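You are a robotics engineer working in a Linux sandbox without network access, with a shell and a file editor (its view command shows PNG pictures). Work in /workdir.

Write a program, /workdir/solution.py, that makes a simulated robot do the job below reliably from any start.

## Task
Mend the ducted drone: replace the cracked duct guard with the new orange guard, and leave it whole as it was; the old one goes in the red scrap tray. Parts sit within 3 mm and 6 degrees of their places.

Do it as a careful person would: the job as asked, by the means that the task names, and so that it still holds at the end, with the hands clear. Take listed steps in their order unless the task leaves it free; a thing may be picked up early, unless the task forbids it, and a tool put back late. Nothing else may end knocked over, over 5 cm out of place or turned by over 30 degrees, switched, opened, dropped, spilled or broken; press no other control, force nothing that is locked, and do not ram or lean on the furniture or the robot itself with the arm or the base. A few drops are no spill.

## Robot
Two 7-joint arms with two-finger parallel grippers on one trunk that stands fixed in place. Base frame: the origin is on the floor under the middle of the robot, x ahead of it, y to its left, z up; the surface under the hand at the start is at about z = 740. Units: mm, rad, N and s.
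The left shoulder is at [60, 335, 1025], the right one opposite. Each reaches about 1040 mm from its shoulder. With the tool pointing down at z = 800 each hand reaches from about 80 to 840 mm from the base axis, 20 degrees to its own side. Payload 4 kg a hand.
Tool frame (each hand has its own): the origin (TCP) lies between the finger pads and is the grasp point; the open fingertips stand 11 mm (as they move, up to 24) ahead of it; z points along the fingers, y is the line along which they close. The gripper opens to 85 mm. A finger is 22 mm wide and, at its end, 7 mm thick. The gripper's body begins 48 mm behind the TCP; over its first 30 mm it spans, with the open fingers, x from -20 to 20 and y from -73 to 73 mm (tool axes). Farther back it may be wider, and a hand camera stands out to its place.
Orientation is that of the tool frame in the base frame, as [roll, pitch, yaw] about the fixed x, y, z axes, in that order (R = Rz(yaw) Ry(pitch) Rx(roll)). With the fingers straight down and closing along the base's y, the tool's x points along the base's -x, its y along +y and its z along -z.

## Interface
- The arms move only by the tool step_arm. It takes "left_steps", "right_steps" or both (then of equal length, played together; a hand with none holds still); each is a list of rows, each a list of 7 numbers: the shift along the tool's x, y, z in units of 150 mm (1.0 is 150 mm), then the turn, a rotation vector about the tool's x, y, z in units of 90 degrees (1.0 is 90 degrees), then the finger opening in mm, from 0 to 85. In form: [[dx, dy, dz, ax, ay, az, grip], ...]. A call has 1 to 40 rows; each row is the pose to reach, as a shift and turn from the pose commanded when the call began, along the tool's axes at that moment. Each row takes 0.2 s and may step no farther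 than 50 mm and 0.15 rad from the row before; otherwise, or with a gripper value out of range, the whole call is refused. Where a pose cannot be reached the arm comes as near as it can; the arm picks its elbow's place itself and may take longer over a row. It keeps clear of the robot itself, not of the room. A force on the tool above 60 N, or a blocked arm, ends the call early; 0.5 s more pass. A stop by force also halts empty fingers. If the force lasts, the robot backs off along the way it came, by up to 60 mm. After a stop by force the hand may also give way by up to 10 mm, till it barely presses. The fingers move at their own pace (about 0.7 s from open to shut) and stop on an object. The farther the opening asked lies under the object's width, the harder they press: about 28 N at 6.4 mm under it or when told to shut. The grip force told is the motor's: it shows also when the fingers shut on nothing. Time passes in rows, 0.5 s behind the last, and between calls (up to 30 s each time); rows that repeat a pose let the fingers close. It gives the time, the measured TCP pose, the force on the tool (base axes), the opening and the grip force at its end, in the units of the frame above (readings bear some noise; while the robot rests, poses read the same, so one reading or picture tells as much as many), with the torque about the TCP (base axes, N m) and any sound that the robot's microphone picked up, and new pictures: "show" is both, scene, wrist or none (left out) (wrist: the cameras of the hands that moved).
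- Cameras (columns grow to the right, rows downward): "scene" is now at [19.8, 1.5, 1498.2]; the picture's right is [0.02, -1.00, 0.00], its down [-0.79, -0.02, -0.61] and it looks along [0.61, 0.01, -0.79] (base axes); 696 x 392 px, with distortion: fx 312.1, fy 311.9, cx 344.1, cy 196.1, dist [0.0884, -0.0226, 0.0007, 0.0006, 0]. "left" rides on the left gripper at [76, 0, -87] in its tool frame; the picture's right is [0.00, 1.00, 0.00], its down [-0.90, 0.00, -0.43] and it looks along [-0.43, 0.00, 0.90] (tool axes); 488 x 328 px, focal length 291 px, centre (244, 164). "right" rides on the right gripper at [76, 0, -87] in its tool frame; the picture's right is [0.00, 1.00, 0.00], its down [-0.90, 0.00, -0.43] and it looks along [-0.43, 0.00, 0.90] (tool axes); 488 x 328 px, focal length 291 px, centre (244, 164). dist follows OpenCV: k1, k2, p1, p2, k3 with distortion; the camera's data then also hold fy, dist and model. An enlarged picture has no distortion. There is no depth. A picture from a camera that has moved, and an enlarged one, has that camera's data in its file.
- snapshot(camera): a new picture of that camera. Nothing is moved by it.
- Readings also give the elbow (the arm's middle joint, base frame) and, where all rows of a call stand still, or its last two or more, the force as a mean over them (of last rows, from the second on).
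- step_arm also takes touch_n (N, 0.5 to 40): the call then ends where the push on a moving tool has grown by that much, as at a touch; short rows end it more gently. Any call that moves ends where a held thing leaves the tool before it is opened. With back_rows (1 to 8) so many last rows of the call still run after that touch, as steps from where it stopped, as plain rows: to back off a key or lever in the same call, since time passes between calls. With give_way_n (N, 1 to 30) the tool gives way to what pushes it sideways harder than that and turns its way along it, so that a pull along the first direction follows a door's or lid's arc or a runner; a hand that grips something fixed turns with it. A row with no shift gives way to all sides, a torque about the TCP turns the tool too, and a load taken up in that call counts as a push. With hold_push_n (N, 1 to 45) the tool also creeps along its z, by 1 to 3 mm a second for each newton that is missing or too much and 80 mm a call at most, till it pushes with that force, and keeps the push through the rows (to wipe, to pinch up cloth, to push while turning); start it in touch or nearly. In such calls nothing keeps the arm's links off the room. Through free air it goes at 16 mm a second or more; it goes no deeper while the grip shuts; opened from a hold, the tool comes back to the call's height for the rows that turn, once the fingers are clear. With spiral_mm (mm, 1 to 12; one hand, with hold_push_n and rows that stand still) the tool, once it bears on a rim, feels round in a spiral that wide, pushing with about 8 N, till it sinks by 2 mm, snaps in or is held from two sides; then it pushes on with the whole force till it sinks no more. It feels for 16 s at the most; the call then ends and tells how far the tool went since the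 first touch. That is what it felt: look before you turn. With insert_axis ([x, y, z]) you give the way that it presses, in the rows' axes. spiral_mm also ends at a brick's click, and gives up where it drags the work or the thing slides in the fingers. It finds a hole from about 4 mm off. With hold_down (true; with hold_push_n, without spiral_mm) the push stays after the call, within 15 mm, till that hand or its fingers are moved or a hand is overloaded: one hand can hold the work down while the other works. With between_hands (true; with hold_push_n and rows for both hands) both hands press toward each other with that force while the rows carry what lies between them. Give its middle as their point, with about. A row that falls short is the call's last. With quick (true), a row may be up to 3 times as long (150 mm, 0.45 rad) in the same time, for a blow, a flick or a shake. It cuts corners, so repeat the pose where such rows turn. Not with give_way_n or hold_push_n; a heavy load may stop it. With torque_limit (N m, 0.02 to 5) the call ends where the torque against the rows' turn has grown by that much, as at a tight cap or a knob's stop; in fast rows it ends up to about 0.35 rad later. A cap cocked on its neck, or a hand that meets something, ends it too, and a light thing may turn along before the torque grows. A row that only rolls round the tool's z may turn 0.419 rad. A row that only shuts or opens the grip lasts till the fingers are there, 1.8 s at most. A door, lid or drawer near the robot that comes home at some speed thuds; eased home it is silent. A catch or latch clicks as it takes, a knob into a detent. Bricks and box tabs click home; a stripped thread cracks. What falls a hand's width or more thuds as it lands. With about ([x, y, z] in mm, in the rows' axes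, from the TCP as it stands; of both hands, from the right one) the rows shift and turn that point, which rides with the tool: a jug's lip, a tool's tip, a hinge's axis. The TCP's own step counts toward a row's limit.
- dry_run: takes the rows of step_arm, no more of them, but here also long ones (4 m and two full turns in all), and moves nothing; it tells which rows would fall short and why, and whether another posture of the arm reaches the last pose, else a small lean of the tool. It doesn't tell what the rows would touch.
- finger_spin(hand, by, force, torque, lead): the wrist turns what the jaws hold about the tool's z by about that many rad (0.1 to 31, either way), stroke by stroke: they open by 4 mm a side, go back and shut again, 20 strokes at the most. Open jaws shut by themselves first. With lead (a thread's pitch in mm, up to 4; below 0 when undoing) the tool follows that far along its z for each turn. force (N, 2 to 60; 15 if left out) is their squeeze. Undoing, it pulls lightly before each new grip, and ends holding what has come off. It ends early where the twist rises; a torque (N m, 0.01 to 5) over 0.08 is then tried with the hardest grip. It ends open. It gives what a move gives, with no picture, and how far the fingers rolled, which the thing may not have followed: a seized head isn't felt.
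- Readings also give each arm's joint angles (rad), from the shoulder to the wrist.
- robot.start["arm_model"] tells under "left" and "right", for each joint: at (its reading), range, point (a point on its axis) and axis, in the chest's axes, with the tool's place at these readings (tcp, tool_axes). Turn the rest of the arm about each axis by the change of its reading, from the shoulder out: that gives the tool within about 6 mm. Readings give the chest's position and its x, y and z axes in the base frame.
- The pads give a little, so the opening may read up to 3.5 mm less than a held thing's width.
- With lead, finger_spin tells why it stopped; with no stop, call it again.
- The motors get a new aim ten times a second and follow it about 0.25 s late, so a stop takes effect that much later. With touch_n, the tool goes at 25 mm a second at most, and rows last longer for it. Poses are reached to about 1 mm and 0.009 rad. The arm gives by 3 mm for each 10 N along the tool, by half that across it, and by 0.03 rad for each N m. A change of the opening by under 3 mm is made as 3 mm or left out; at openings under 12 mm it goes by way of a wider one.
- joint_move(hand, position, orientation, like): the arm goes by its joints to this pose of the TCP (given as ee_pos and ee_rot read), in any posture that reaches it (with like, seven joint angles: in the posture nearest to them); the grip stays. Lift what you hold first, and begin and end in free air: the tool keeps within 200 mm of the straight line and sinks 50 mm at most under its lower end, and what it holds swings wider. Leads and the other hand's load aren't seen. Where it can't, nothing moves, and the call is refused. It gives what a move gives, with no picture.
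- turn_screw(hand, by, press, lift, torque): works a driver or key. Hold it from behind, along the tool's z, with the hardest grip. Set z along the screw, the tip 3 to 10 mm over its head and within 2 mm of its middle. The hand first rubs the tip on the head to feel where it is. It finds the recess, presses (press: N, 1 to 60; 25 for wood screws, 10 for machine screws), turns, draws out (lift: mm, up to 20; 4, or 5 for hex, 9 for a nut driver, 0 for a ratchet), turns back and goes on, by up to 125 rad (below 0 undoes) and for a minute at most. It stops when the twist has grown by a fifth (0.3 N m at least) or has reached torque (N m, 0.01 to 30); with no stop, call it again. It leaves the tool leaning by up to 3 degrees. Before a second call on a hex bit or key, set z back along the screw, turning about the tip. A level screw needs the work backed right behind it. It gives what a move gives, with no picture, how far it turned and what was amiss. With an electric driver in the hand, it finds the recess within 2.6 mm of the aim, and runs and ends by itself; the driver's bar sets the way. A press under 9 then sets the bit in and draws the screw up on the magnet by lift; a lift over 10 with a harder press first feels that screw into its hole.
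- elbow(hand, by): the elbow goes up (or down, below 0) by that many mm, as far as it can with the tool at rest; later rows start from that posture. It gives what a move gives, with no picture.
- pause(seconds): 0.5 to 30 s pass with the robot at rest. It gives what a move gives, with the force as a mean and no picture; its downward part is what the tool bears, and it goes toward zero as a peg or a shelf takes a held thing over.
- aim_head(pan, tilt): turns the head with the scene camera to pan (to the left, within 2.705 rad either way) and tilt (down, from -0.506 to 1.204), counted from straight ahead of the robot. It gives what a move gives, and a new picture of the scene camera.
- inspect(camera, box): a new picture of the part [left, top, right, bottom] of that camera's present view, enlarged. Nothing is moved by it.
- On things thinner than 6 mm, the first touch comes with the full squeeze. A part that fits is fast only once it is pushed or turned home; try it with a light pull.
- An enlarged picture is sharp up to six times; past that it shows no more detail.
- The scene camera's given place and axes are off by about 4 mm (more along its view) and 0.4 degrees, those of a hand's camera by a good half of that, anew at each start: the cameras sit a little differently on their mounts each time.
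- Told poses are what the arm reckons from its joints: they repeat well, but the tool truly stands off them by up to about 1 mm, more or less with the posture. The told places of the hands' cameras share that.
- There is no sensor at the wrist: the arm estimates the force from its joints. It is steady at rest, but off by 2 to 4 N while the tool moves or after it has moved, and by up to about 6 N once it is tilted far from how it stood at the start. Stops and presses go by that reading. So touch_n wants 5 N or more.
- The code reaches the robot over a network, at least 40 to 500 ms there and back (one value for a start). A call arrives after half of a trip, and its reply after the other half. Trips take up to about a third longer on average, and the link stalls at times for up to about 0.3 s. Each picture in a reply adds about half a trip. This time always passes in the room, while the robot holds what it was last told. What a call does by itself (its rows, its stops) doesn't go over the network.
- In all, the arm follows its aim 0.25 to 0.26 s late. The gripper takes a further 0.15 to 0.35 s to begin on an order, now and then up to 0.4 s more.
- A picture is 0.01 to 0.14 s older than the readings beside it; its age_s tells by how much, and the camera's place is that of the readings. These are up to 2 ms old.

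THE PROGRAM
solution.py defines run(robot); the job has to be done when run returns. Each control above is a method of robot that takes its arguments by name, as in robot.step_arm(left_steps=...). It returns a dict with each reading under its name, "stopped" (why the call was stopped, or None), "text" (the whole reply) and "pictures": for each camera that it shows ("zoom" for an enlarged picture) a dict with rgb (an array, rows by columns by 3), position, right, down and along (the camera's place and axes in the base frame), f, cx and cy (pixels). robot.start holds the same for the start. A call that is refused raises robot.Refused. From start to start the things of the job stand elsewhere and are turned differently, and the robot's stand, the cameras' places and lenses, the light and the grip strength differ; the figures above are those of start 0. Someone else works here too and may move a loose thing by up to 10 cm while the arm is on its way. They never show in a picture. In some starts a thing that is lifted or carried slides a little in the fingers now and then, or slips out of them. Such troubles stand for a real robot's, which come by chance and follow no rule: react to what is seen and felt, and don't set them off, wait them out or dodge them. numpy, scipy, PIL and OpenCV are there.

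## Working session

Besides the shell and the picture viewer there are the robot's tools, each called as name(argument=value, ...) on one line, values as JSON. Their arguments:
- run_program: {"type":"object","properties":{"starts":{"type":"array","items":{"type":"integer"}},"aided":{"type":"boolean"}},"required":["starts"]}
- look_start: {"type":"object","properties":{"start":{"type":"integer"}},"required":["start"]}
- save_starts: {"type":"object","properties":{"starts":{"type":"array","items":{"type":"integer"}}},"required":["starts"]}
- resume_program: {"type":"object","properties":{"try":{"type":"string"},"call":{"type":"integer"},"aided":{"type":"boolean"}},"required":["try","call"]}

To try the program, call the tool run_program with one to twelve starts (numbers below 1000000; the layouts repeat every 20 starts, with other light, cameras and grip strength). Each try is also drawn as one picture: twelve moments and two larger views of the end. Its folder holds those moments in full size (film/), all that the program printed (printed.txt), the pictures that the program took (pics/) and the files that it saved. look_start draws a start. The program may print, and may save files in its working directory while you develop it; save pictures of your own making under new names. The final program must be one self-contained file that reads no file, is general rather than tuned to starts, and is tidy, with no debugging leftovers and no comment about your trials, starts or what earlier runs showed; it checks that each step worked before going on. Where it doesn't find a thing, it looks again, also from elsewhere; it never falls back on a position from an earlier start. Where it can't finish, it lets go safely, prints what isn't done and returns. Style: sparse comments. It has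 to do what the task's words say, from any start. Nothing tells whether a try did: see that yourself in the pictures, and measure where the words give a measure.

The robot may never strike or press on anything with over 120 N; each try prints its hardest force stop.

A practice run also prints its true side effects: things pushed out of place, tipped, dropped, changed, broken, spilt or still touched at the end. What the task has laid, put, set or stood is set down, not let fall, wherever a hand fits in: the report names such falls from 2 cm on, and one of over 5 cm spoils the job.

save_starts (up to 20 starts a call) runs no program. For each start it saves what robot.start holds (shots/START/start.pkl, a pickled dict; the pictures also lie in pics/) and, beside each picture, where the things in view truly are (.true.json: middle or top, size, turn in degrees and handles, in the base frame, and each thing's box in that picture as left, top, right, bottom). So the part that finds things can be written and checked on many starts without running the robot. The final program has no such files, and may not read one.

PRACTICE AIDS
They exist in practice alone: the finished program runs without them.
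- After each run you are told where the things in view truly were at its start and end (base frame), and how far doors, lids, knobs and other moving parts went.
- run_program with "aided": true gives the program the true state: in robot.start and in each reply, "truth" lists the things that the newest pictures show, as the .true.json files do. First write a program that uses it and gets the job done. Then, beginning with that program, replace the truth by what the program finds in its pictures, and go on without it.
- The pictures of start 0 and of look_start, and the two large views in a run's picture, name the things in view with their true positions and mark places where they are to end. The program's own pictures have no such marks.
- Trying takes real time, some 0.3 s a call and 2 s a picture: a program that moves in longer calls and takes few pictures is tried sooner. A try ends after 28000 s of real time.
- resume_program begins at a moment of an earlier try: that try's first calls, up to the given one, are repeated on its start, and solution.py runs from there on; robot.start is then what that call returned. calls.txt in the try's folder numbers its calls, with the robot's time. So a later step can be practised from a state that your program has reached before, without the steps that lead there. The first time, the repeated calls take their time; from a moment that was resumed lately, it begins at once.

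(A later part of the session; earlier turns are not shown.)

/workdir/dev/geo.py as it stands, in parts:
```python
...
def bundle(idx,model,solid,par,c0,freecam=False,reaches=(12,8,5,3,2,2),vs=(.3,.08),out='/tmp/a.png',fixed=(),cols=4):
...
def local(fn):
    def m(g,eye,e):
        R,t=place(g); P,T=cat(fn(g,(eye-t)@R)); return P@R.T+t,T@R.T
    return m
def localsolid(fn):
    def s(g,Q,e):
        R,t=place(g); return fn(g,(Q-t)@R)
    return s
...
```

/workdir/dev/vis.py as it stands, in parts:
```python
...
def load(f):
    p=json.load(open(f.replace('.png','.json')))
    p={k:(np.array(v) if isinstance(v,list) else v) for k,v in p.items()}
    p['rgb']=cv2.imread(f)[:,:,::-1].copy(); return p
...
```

View /tmp/a.png

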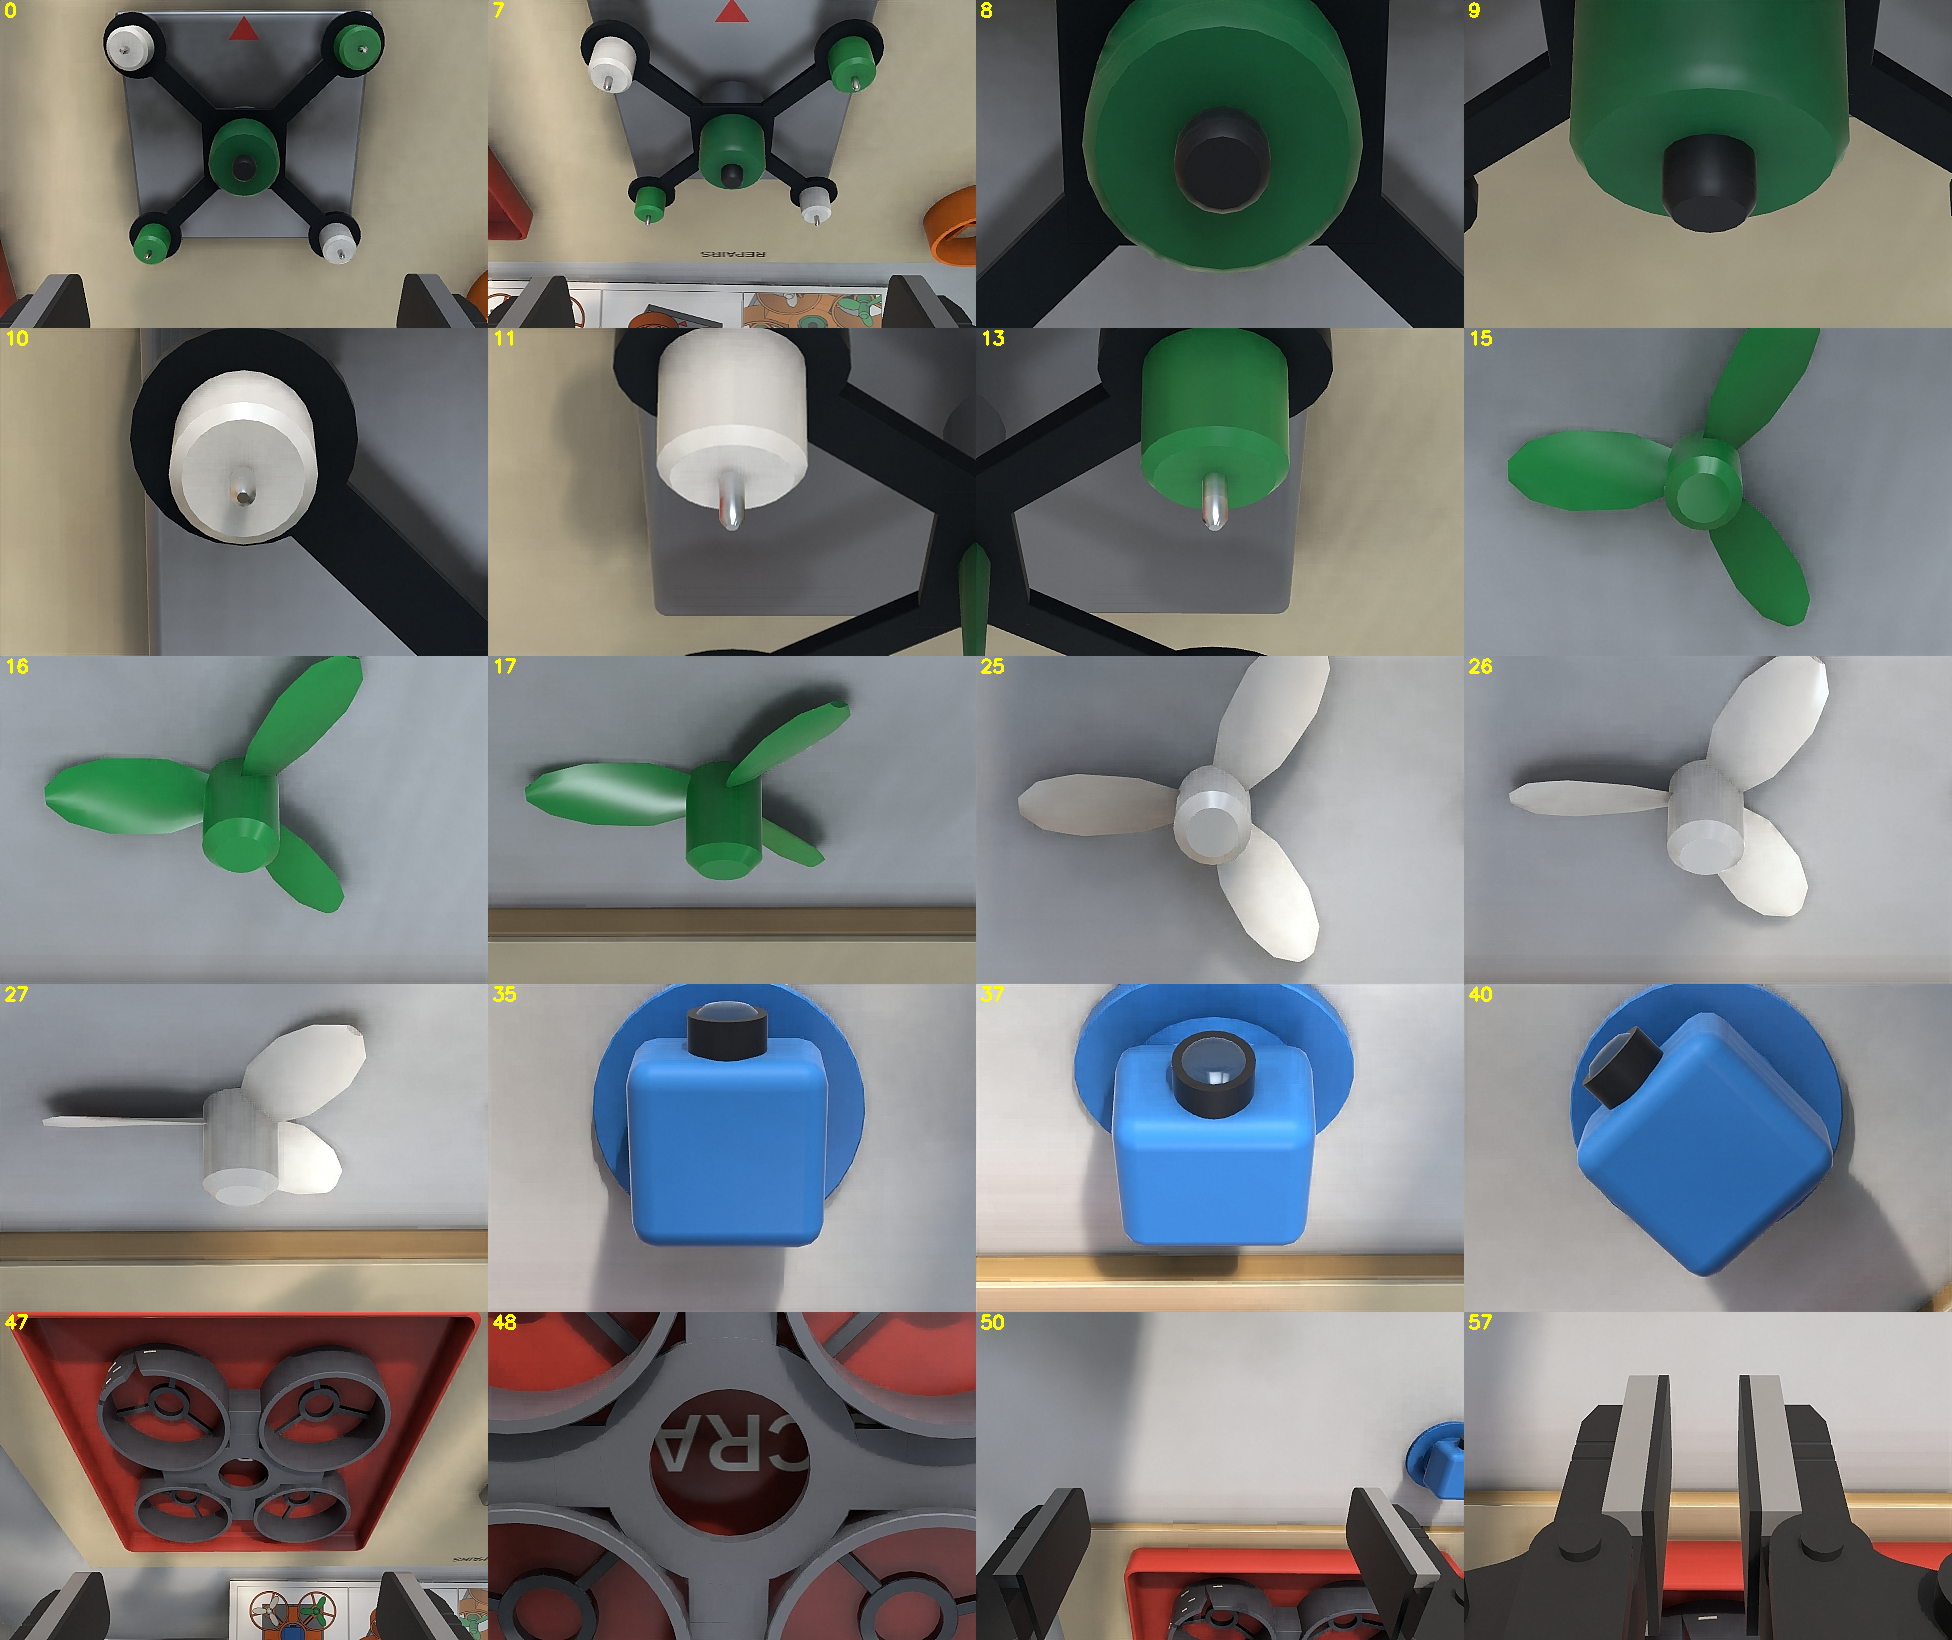

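```bash
cd /workdir; ls; ls dev runs; cat dev/base.py; cat dev/vis.py; cat dev/geo.py; cat /tmp/t.py
```

```text
dev
pics
runs
shots
solution.py
start0
dev:
base.py
geo.py
mont.py
vis.py

runs:
002_start0
003_start0
004_start0
005_start0
006_start0
007_start0
008_start0
009_start0
010_start0
import numpy as np, cv2, pickle
from scipy.spatial.transform import Rotation as Rot

def rpy(r): return Rot.from_euler('xyz', r).as_matrix()
def down(yaw=0.0, lean=0.0):
    return Rot.from_euler('z', yaw).as_matrix() @ Rot.from_euler('y', -lean).as_matrix() @ np.diag([-1.,1,-1])

class Arm:
    def __init__(s, robot, name, st):
        s.r, s.name = robot, name
        s.grip = min(85.0, st[name+'_opening']); s.take(st)
    def take(s, o):
        n=s.name; s.last=o
        s.p = np.array(o[n+'_ee_pos'], float); s.R = rpy(o[n+'_ee_rot'])
    def rows(s, p, R, grip, step=45.0, turn=0.14):
        d = s.R.T @ (np.array(p, float)-s.p); rv = Rot.from_matrix(s.R.T @ R).as_rotvec()
        n = max(1, int(np.ceil(max(np.linalg.norm(d)/step, np.linalg.norm(rv)/turn))))
        return [list(d*k/n/150)+list(rv*k/n/(np.pi/2))+[grip] for k in range(1, n+1)]
    def go(s, p=None, R=None, grip=None, step=45.0, hold=0, **kw):
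        p = s.p if p is None else np.array(p, float); R = s.R if R is None else R
        grip = s.grip if grip is None else grip
        rows = s.rows(p, R, grip, step)
        rows += [rows[-1]]*hold
        rows=[[float(x) for x in r] for r in rows]
        o = s.r.step_arm(**{s.name+'_steps': rows}, **kw)
        s.grip = grip; s.take(o)
        n=s.name
        er=np.degrees(Rot.from_matrix(s.R@R.T).as_rotvec())
        print(n[0], o['time'], np.round(p,1), 'err', np.round(s.p-p,1), np.round(er,1), 'F', o[n+'_wrist_force'], 'op', o[n+'_opening'], o[n+'_gripper_force'], (o['stopped'] or '')[:90])
        extra=[l for l in o['text'].split('\n') if not l.startswith(('left_','right_','time','chest','head ','head,','left joints','right joints','stopped in','stops so'))]
        if extra: print('    ', extra)
        return o
    def fine(s,p,R,tol=0.3,n=3,**kw):
        for k in range(n):
            o=s.go(p,R,**kw)
            if np.linalg.norm(s.p-p)<tol: break
        return o
def tr(o, only=None):
    for t in o.get('truth',[]) or []:
        if 'tray' in t['name'] or 'board' in t['name'] or 'leaflet' in t['name']: continue
        if only and only not in t['name']: continue
        print('      ',t['name'],t.get('centre'),t.get('yaw'),t.get('tilt'),t.get('foot_top_z'))
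def proj(p,X):
    d=np.asarray(X,float)-p['position']
    z=d@p['along']; return np.stack([p['cx']+p['f']*(d@p['right'])/z, p['cy']+p['f']*(d@p['down'])/z],-1)
def zoom(robot, arm, X, k):
    R=arm.R; pos=arm.p+R@np.array([76,0,-87.])
    p=dict(position=pos,right=R@np.array([0,1.,0]),down=R@np.array([-.902,0,-.431]),along=R@np.array([-.431,0,.902]),f=291.3,cx=244,cy=164)
    u,v=proj(p,X); w,h=244/k,164/k
    u=np.clip(u,w,488-w); v=np.clip(v,h,328-h)
    return robot.inspect(camera=arm.name, box=[int(u-w),int(v-h),int(u+w),int(v+h)])
import json, numpy as np, cv2
def load(f):
    p=json.load(open(f.replace('.png','.json')))
    p={k:(np.array(v) if isinstance(v,list) else v) for k,v in p.items()}
    p['rgb']=cv2.imread(f)[:,:,::-1].copy(); return p
def proj(p,X):
    d=np.asarray(X,float)-p['position']
    z=d@p['along']; return np.stack([p['cx']+p['f']*(d@p['right'])/z, p['cy']+p['f']*(d@p['down'])/z],-1)
def ray(p,u,v):
    d=p['along']+p['right']*(u-p['cx'])/p['f']+p['down']*(v-p['cy'])/p['f']; return d/np.linalg.norm(d)
def onz(p,u,v,z):
    d=ray(p,u,v); return p['position']+d*(z-p['position'][2])/d[2]
def top(p,c,z,half,res=0.15):
    n=int(2*half/res); g=(np.arange(n)-n/2+.5)*res
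    Y,X=np.meshgrid(c[1]-g,c[0]-g)
    uv=proj(p,np.stack([X,Y,np.full_like(X,z)],-1)).astype(np.float32)
    return cv2.remap(p['rgb'],uv[...,0]-.5,uv[...,1]-.5,cv2.INTER_CUBIC)
def grid(im,half,step=10):
    im=im.copy(); n=im.shape[0]
    for k in range(-int(half//step),int(half//step)+1):
        q=int(round(n/2+k*step*n/(2*half)))
        ov=im.copy(); cv2.line(ov,(q,0),(q,n),(255,255,0),1); cv2.line(ov,(0,q),(n,q),(255,255,0),1)
        im=cv2.addWeighted(ov,.35 if k else .8,im,.65 if k else .2,0)
    return im
def save(f,im): cv2.imwrite(f,np.ascontiguousarray(im[:,:,::-1]))
"""offline: measure shape parameters by bundle adjustment on edges"""
import sys; sys.path.insert(0,'dev')
import numpy as np, cv2, pickle
from scipy.spatial.transform import Rotation as Rot
from scipy.optimize import least_squares
from scipy.ndimage import map_coordinates
O=pickle.load(open('runs/010_start0/views.pkl','rb'))
def cam(e,c,dv=np.zeros(6)):
    p=e['pic']; A=np.array([p['right'],p['down'],p['along']]); R=e['R']
    Q=R@Rot.from_rotvec(np.radians(c[3:]+dv[3:])).as_matrix()@R.T
    return p['position']+R@(c[:3]+dv[:3]), A@Q.T
def pr(e,cm,X):
    p=e['pic']; d=(X-cm[0])@cm[1].T
    return d[...,:2]/d[...,2:]*p['f']+[p['cx']-.5,p['cy']-.5]
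def grads(e):
    if 'g' not in e:
        im=cv2.GaussianBlur(np.sqrt(e['pic']['rgb'].astype(np.float32)+8),(0,0),0.9)
        gx=cv2.Scharr(im,-1,1,0)/32; gy=cv2.Scharr(im,-1,0,1)/32
        e['g']=[(gx*gx).sum(2),(gx*gy).sum(2),(gy*gy).sum(2)]
    return e['g']
def match(e,uv,n,reach):
    s=np.arange(-reach,reach+.01,.25); q=uv[:,None]+s[None,:,None]*n[:,None]
    a,b,c=[map_coordinates(g,[q[...,1],q[...,0]],order=3,mode='nearest') for g in grads(e)]
    E=np.sqrt(np.maximum(a*n[:,:1]**2+2*b*n[:,:1]*n[:,1:]+c*n[:,1:]**2,0))
    pk=np.zeros_like(E,bool); pk[:,1:-1]=(E[:,1:-1]>E[:,:-2])&(E[:,1:-1]>=E[:,2:])
    sc=np.where(pk,np.sqrt(E)*np.exp(-.5*(s/reach*1.3)**2),0); k=sc.argmax(1).clip(1,len(s)-2); i=np.arange(len(k))
    l,m,r=E[i,k-1],E[i,k],E[i,k+1]; off=s[k]+.25*.5*(l-r)/np.minimum(l-2*m+r,-1e-9)
    H,W=grads(e)[0].shape
    ok=(sc.max(1)>0)&(uv[:,0]>4)&(uv[:,0]<W-5)&(uv[:,1]>4)&(uv[:,1]<H-5)
    return np.where(ok,off,0),np.where(ok,m*m/(m*m+.15**2),0)
def circle(r,z,c=(0,0),n=40):
    a=np.arange(n)*2*np.pi/n
    return np.c_[c[0]+r*np.cos(a),c[1]+r*np.sin(a),np.full(n,z)],np.c_[-np.sin(a),np.cos(a),0*a]
def line(a,b,n=8):
    a,b=np.array(a,float),np.array(b,float); t=(np.arange(n)+.5)[:,None]/n
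    return a+t*(b-a),np.tile((b-a)/np.linalg.norm(b-a),(n,1))
def sides(r,z0,z1,c,eye,n=8):
    d=eye[:2]-c; D=np.linalg.norm(d); a=np.arctan2(d[1],d[0]); b=np.arccos(min(r/D,1))
    return [line([c[0]+r*np.cos(a+s*b),c[1]+r*np.sin(a+s*b),z0],[c[0]+r*np.cos(a+s*b),c[1]+r*np.sin(a+s*b),z1],n) for s in (1,-1)]
def cat(L): return np.vstack([l[0] for l in L]),np.vstack([l[1] for l in L])
def bundle(idx,model,solid,par,c0,freecam=False,reaches=(12,8,5,3,2,2),vs=(.3,.08),out='/tmp/a.png',fixed=(),cols=4):
    names=[k for k in par if k not in fixed]; x=np.r_[[par[k] for k in names],c0,np.zeros(6*len(idx))]; n0=len(names); x0=x.copy()
    def un(x): return {**par,**dict(zip(names,x))},x[n0:n0+6],x[n0+6:].reshape(-1,6)
    def pts(x):
        g,c,dv=un(x); res=[]
        for j,i in enumerate(idx):
            cm=cam(O[i],c,dv[j]); P,T=model(g,cm[0],O[i]); res.append((P,T,cm))
        return res
    for reach in reaches:
        M=[]; g=un(x)[0]
        for i,(P,T,cm) in zip(idx,pts(x)):
            e=O[i]; d=cm[0]-P; d/=np.linalg.norm(d,axis=1)[:,None]
            vis=~solid(g,(P[:,None]+d[:,None]*np.arange(.6,50,.4)[None,:,None]).reshape(-1,3),e).reshape(len(P),-1).any(1)
            uv=pr(e,cm,P); t=pr(e,cm,P+.1*T)-uv; t/=np.linalg.norm(t,axis=1)[:,None]; n=np.c_[-t[:,1],t[:,0]]
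            off,w=match(e,uv,n,reach); M.append((uv+off[:,None]*n,n,w*vis,vis))
        def f(x):
            r=[((pr(O[i],cm,P)-m[0])*m[1]).sum(1)*np.sqrt(m[2]) for i,(P,T,cm),m in zip(idx,pts(x),M)]
            return np.r_[np.concatenate(r),(x[n0+6:].reshape(-1,6)/np.repeat(vs,3)).ravel()*1.0,(x-x0)[n0:n0+6]*(0.1 if freecam else 1e3),(x-x0)[:n0]*.05]
        x=least_squares(f,x,loss='soft_l1',f_scale=max(reach/6,.4),max_nfev=8,x_scale='jac').x
    g,c,dv=un(x); r=f(x)
    print({k:round(float(v),2) for k,v in g.items()}); print('cam',np.round(c,3),'dv rms',np.round(dv.std(0),2),'med res',np.median(np.abs(r[r!=0])))
    ims=[]
    for i,(P,T,cm),m in zip(idx,pts(x),M):
        im=O[i]['pic']['rgb'].copy()
        for u in pr(O[i],cm,P)[m[3]]: cv2.circle(im,tuple(int(round(a*16)) for a in u),12,(255,0,255),-1,cv2.LINE_AA,4)
        ims.append(im)
    while len(ims)%cols: ims.append(ims[0]*0)
    cv2.imwrite(out,np.vstack([np.hstack(ims[k:k+cols]) for k in range(0,len(ims),cols)])[:,:,::-1])
    return g,c
def lathe_in(Q,prof,c=(0,0)):
    prof=np.array(prof); r=np.hypot(Q[:,0]-c[0],Q[:,1]-c[1])
    return (Q[:,2]>prof[0,1]+.1)&(Q[:,2]<prof[-1,1]-.1)&(r<np.interp(Q[:,2],prof[:,1],prof[:,0])-.12)
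def place(g):
    return Rot.from_euler('z',g['yaw'],degrees=True).as_matrix(),np.array([g['x'],g['y'],g['z']])
def local(fn):
    def m(g,eye,e):
        R,t=place(g); P,T=cat(fn(g,(eye-t)@R)); return P@R.T+t,T@R.T
    return m
def localsolid(fn):
    def s(g,Q,e):
        R,t=place(g); return fn(g,(Q-t)@R)
    return s
C4=np.array([(45,45),(45,-45),(-45,-45),(-45,45)],float)
from geo import *
def fr(g,eye):
    L=[]
    for c in C4:
        L+=[circle(g['mr'],g['mz1'],c,24),circle(g['mr2'],g['mz2'],c,24),circle(g['mr'],0,c,24),circle(g['pad'],0,c,24)]+sides(g['mr'],0,g['mz1'],c,eye,6)+sides(g['sr'],g['mz2'],g['sz']-2,c,eye,3)+[circle(.5,g['sz'],c,6)]
    c=np.zeros(2)
    L+=[circle(g['pr'],g['pz1']),circle(g['pr2'],g['pz2']),circle(g['pr'],0),circle(g['kr'],g['pz2'],c,20),circle(g['kr2'],g['kz'],c,20)]+sides(g['pr'],0,g['pz1'],c,eye)+sides(g['kr'],g['pz2'],g['kz']-2,c,eye,4)
    return L
def so(g,Q):
    s=lathe_in(Q,[(g['pr'],0),(g['pr'],g['pz1']),(g['pr2'],g['pz2']),(g['kr'],g['pz2']+.01),(g['kr'],g['kz']-1.5),(g['kr2'],g['kz'])])
    for c in C4: s|=lathe_in(Q,[(g['mr'],0),(g['mr'],g['mz1']),(g['mr2'],g['mz2']),(g['sr'],g['mz2']+.01),(g['sr'],g['sz']-1)],c)
    return s
par=dict(x=570,y=-10,z=781,yaw=0,mr=7,mz1=12.5,mr2=5.8,mz2=14,pad=11,sr=1.2,sz=20.5,pr=14,pz1=18,pr2=12.5,pz2=20,kr=4.5,kr2=3.5,kz=27)
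g,c=bundle(range(8),local(fr),localsolid(so),par,np.array([0,1.,0,0,0,0]),True,fixed=('z',))
g,c=bundle([0,1,2,3,4,5,7,8,9,10,11,13],local(fr),localsolid(so),g,c,True,fixed=('z',),reaches=(8,5,4,3,2))
```

```bash
cd /workdir; sed -i "1i import sys; sys.path.insert(0,'dev')" /tmp/t.py; time python /tmp/t.py
```

```text
{'x': 570.15, 'y': -10.36, 'z': 781.0, 'yaw': -0.06, 'mr': 8.02, 'mz1': 12.27, 'mr2': 8.01, 'mz2': 12.27, 'pad': 8.03, 'sr': 1.09, 'sz': 20.59, 'pr': 15.12, 'pz1': 13.36, 'pr2': 13.51, 'pz2': 20.17, 'kr': 4.91, 'kr2': 3.91, 'kz': 26.98}
cam [-2.747  1.301  1.695  0.123 -0.069  0.182] dv rms [0.16 0.05 0.13 0.01 0.02 0.01] med res 0.16608614034354258
{'x': 570.09, 'y': -10.47, 'z': 781.0, 'yaw': -0.06, 'mr': 8.02, 'mz1': 12.4, 'mr2': 8.02, 'mz2': 12.4, 'pad': 8.02, 'sr': 1.18, 'sz': 19.87, 'pr': 15.08, 'pz1': 13.66, 'pr2': 13.49, 'pz2': 20.17, 'kr': 4.96, 'kr2': 3.94, 'kz': 27.01}
cam [-2.793  1.236  1.664  0.121 -0.074  0.182] dv rms [0.23 0.07 0.39 0.02 0.03 0.03] med res 0.1646226300233909
real	1m2.239s
user	1m10.391s
sys	0m0.316s
```

View /tmp/a.png

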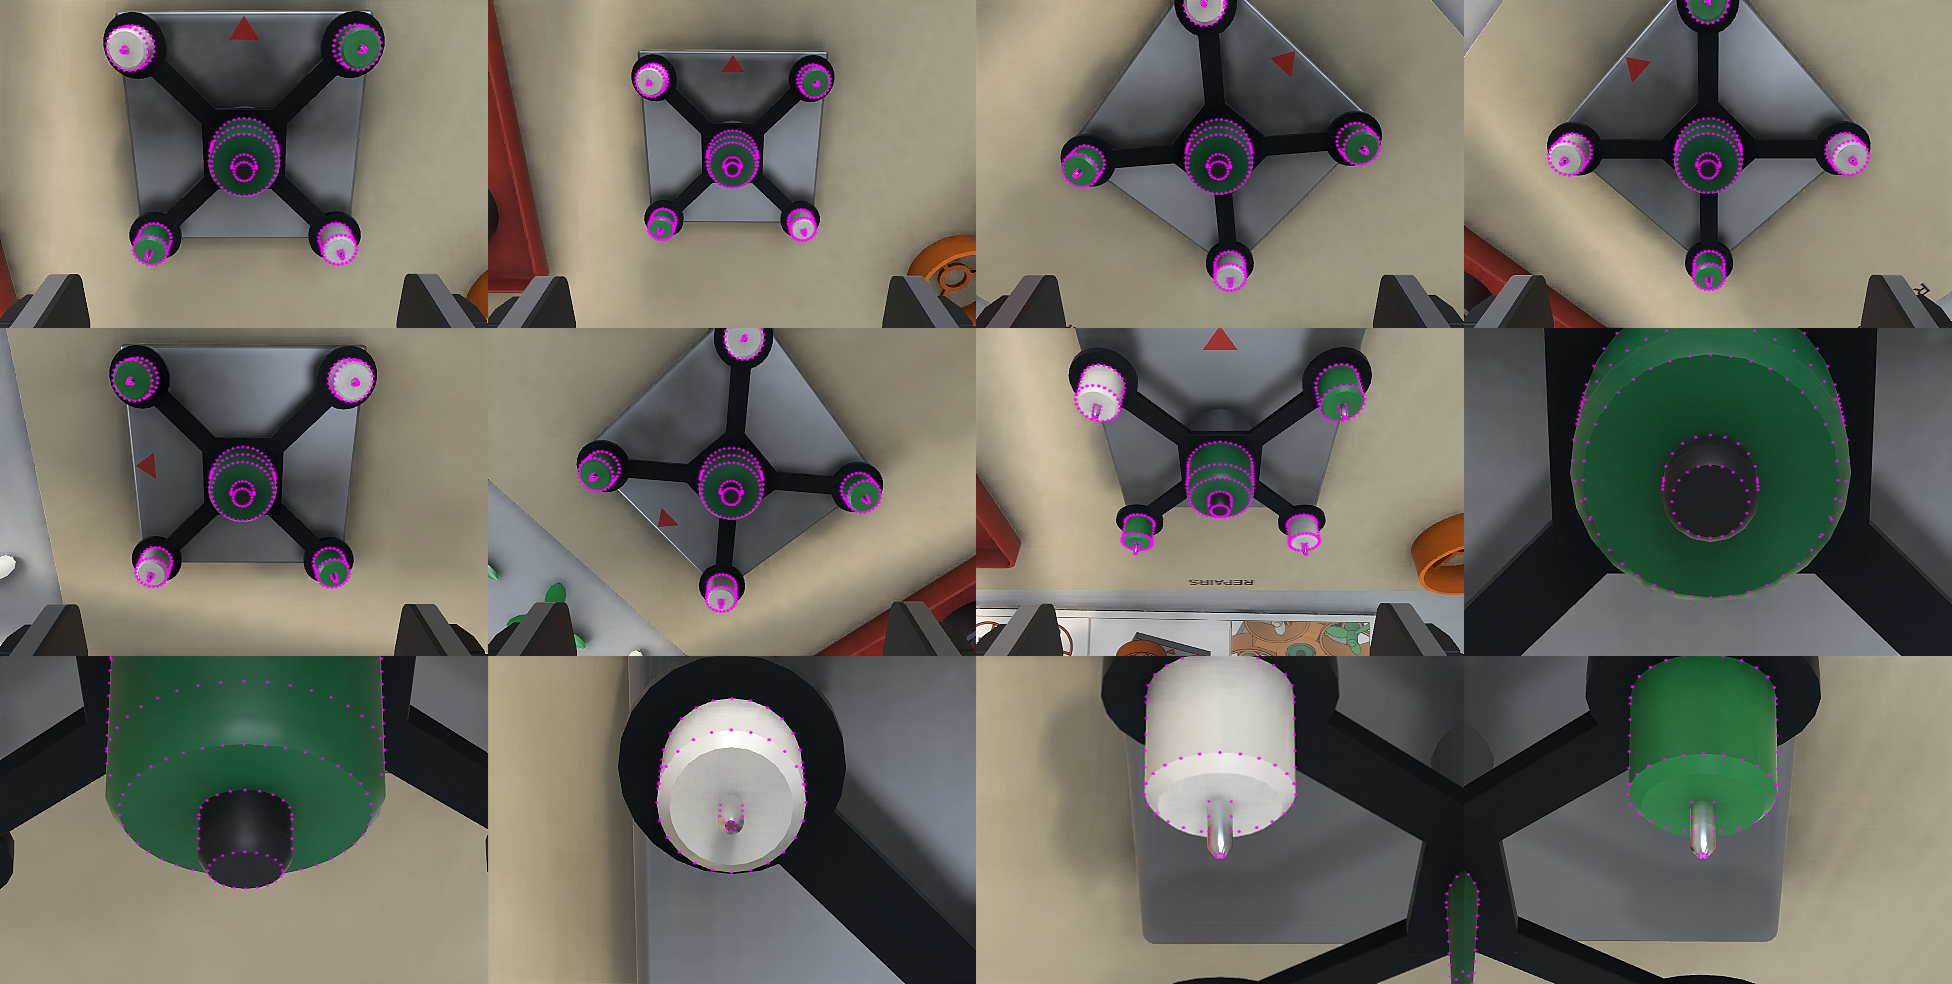

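```bash
cd /workdir; python - <<'E'
s=open('/tmp/t.py').read()
i=s.index('par=dict')
s=s[:i]+'''par=dict(x=570.1,y=-10.45,z=781,yaw=-.06,mr=8,mz1=12.5,mr2=6.5,mz2=14,pad=12,sr=1.2,sz=21,pr=15,pz1=18.5,pr2=13.5,pz2=20,kr=5,kr2=4,kz=27)
g,c=bundle([0,1,2,3,4,5,7,8,9,10,11,13],local(fr),localsolid(so),par,np.array([-2.79,1.236,1.664,.121,-.074,.182]),True,fixed=('z',),reaches=(4,3,2))
'''
open('/tmp/t.py','w').write(s)
E
time python /tmp/t.py
python - <<'E'
import sys; sys.path.insert(0,'dev')
import pickle,numpy as np,cv2
O=pickle.load(open('runs/010_start0/views.pkl','rb'))
def m(idx,out,cols=5):
    ims=[]
    for i in idx:
        im=O[i]['pic']['rgb'].copy(); cv2.putText(im,str(i),(5,20),0,.7,(255,255,0),2); ims.append(im)
    while len(ims)%cols: ims.append(ims[0]*0)
    cv2.imwrite(out,np.vstack([np.hstack(ims[k:k+cols]) for k in range(0,len(ims),cols)])[:,:,::-1])
m(range(14,34),'/tmp/b.png',4)
for i,e in enumerate(O): print(i,e['tag'],np.round(e['p'],1),e['op'],round(e['pic']['f']))
E
```

```text
{'x': 570.06, 'y': -10.41, 'z': 781.0, 'yaw': -0.07, 'mr': 8.02, 'mz1': 12.45, 'mr2': 6.62, 'mz2': 14.02, 'pad': 13.0, 'sr': 1.2, 'sz': 20.88, 'pr': 15.01, 'pz1': 17.72, 'pr2': 13.47, 'pz2': 20.17, 'kr': 4.94, 'kr2': 3.94, 'kz': 27.0}
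cam [-2.799  1.309  1.65   0.128 -0.076  0.188] dv rms [0.16 0.07 0.18 0.02 0.02 0.02] med res 0.19103553514147037
0 frame [582.4  -9.5 888. ] 85.3 436
1 frame [560.5 -10.8 954.1] 85.3 436
2 frame [577.   -2.9 896.6] 85.3 437
3 frame [577.4 -16.5 896.3] 85.3 437
4 frame [569.9 -20.3 897.2] 85.3 436
5 frame [566.  -14.8 905.7] 85.3 436
6 frame [563.3  -3.2 953.3] 85.3 437
7 frame [526.7 -10.1 889.2] 85.3 436
8 motor [583.3 -10.2 891.7] 85.3 1734
9 motor [521.7  -9.4 879.5] 85.3 1734
10 motor [538.5 -54.9 887.8] 85.3 1737
11 motor [475.7 -55.2 874.3] 85.3 1755
12 motor [538.   35.3 886.7] 85.3 1734
13 motor [476.5  33.5 874.5] 85.3 1734
14 green [436.1  60.6 831.4] 85.3 1165
15 green [413.4  59.5 838.3] 85.3 1165
16 green [373.3  60.8 835.9] 85.3 1165
17 green [345.2  58.6 820.3] 85.3 1165
18 green [412.5  61.4 838.5] 85.3 1165
19 green [410.3  68.3 837.4] 85.3 1165
20 green [408.7  50.2 839.3] 85.3 1165
21 green [399.5  47.2 837.8] 85.3 1165
22 green [392.   49.5 838. ] 85.3 1165
23 green [392.3  68.  838.6] 85.3 1165
24 white [437.5 -89.9 831.9] 85.3 1165
25 white [412.9 -90.3 838.1] 85.3 1165
26 white [373.4 -90.1 835.9] 85.3 1165
27 white [344.  -89.8 820.2] 85.3 1165
28 white [413.  -89.9 838.3] 85.3 1165
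29 white [410.1 -81.  839. ] 85.3 1165
30 white [409.5 -99.9 838.1] 85.3 1165
31 white [ 400.1 -102.7  838.2] 85.3 1165
32 white [ 391.1 -100.5  838.6] 85.3 1165
33 white [392.7 -81.9 838.6] 85.3 1165
34 canopy [ 437.7 -170.   840.7] 85.3 1165
35 canopy [ 414.8 -169.9  847.7] 85.3 1165
36 canopy [ 374.1 -169.6  844.8] 85.3 1165
37 canopy [ 366.  -169.9  840.6] 85.3 1165
38 canopy [ 414.9 -169.4  847.6] 85.3 1165
39 canopy [ 411.1 -161.8  847.8] 85.3 1165
40 canopy [ 410.3 -179.2  847.2] 85.3 1165
41 canopy [ 401.2 -183.   846.7] 85.3 1165
42 canopy [ 392.  -180.   847.6] 85.3 1165
43 canopy [ 393.2 -162.5  847.6] 85.3 1165
44 guard [ 565.7 -260.3  928.5] 85.3 379
45 guard [ 567.8 -253.7  928.9] 85.3 378
46 guard [ 575.2 -251.6  927.5] 85.3 379
47 guard [ 486.8 -261.8  902.6] 85.3 378
48 guardz [ 588.6 -261.5  861.5] 85.3 869
49 guardz [ 543.3 -215.3  862.6] 85.3 872
50 finger [ 367.5 -307.8  852. ] 85.3 363
51 finger [ 367.3 -308.4  851.3] 69.8 363
52 finger [ 367.1 -308.6  851.3] 60.1 363
53 finger [ 367.  -308.6  851.3] 50.0 363
54 finger [ 366.8 -308.7  851.3] 29.9 729
55 finger [ 368.2 -307.9  851.4] 25.9 729
56 finger [ 368.2 -307.9  851.4] 20.2 729
57 finger [ 368.2 -307.9  851.4] 11.9 729
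58 finger [ 368.2 -307.9  851.4] 0.0 729
real	0m26.848s
user	0m29.917s
sys	0m0.180s
```

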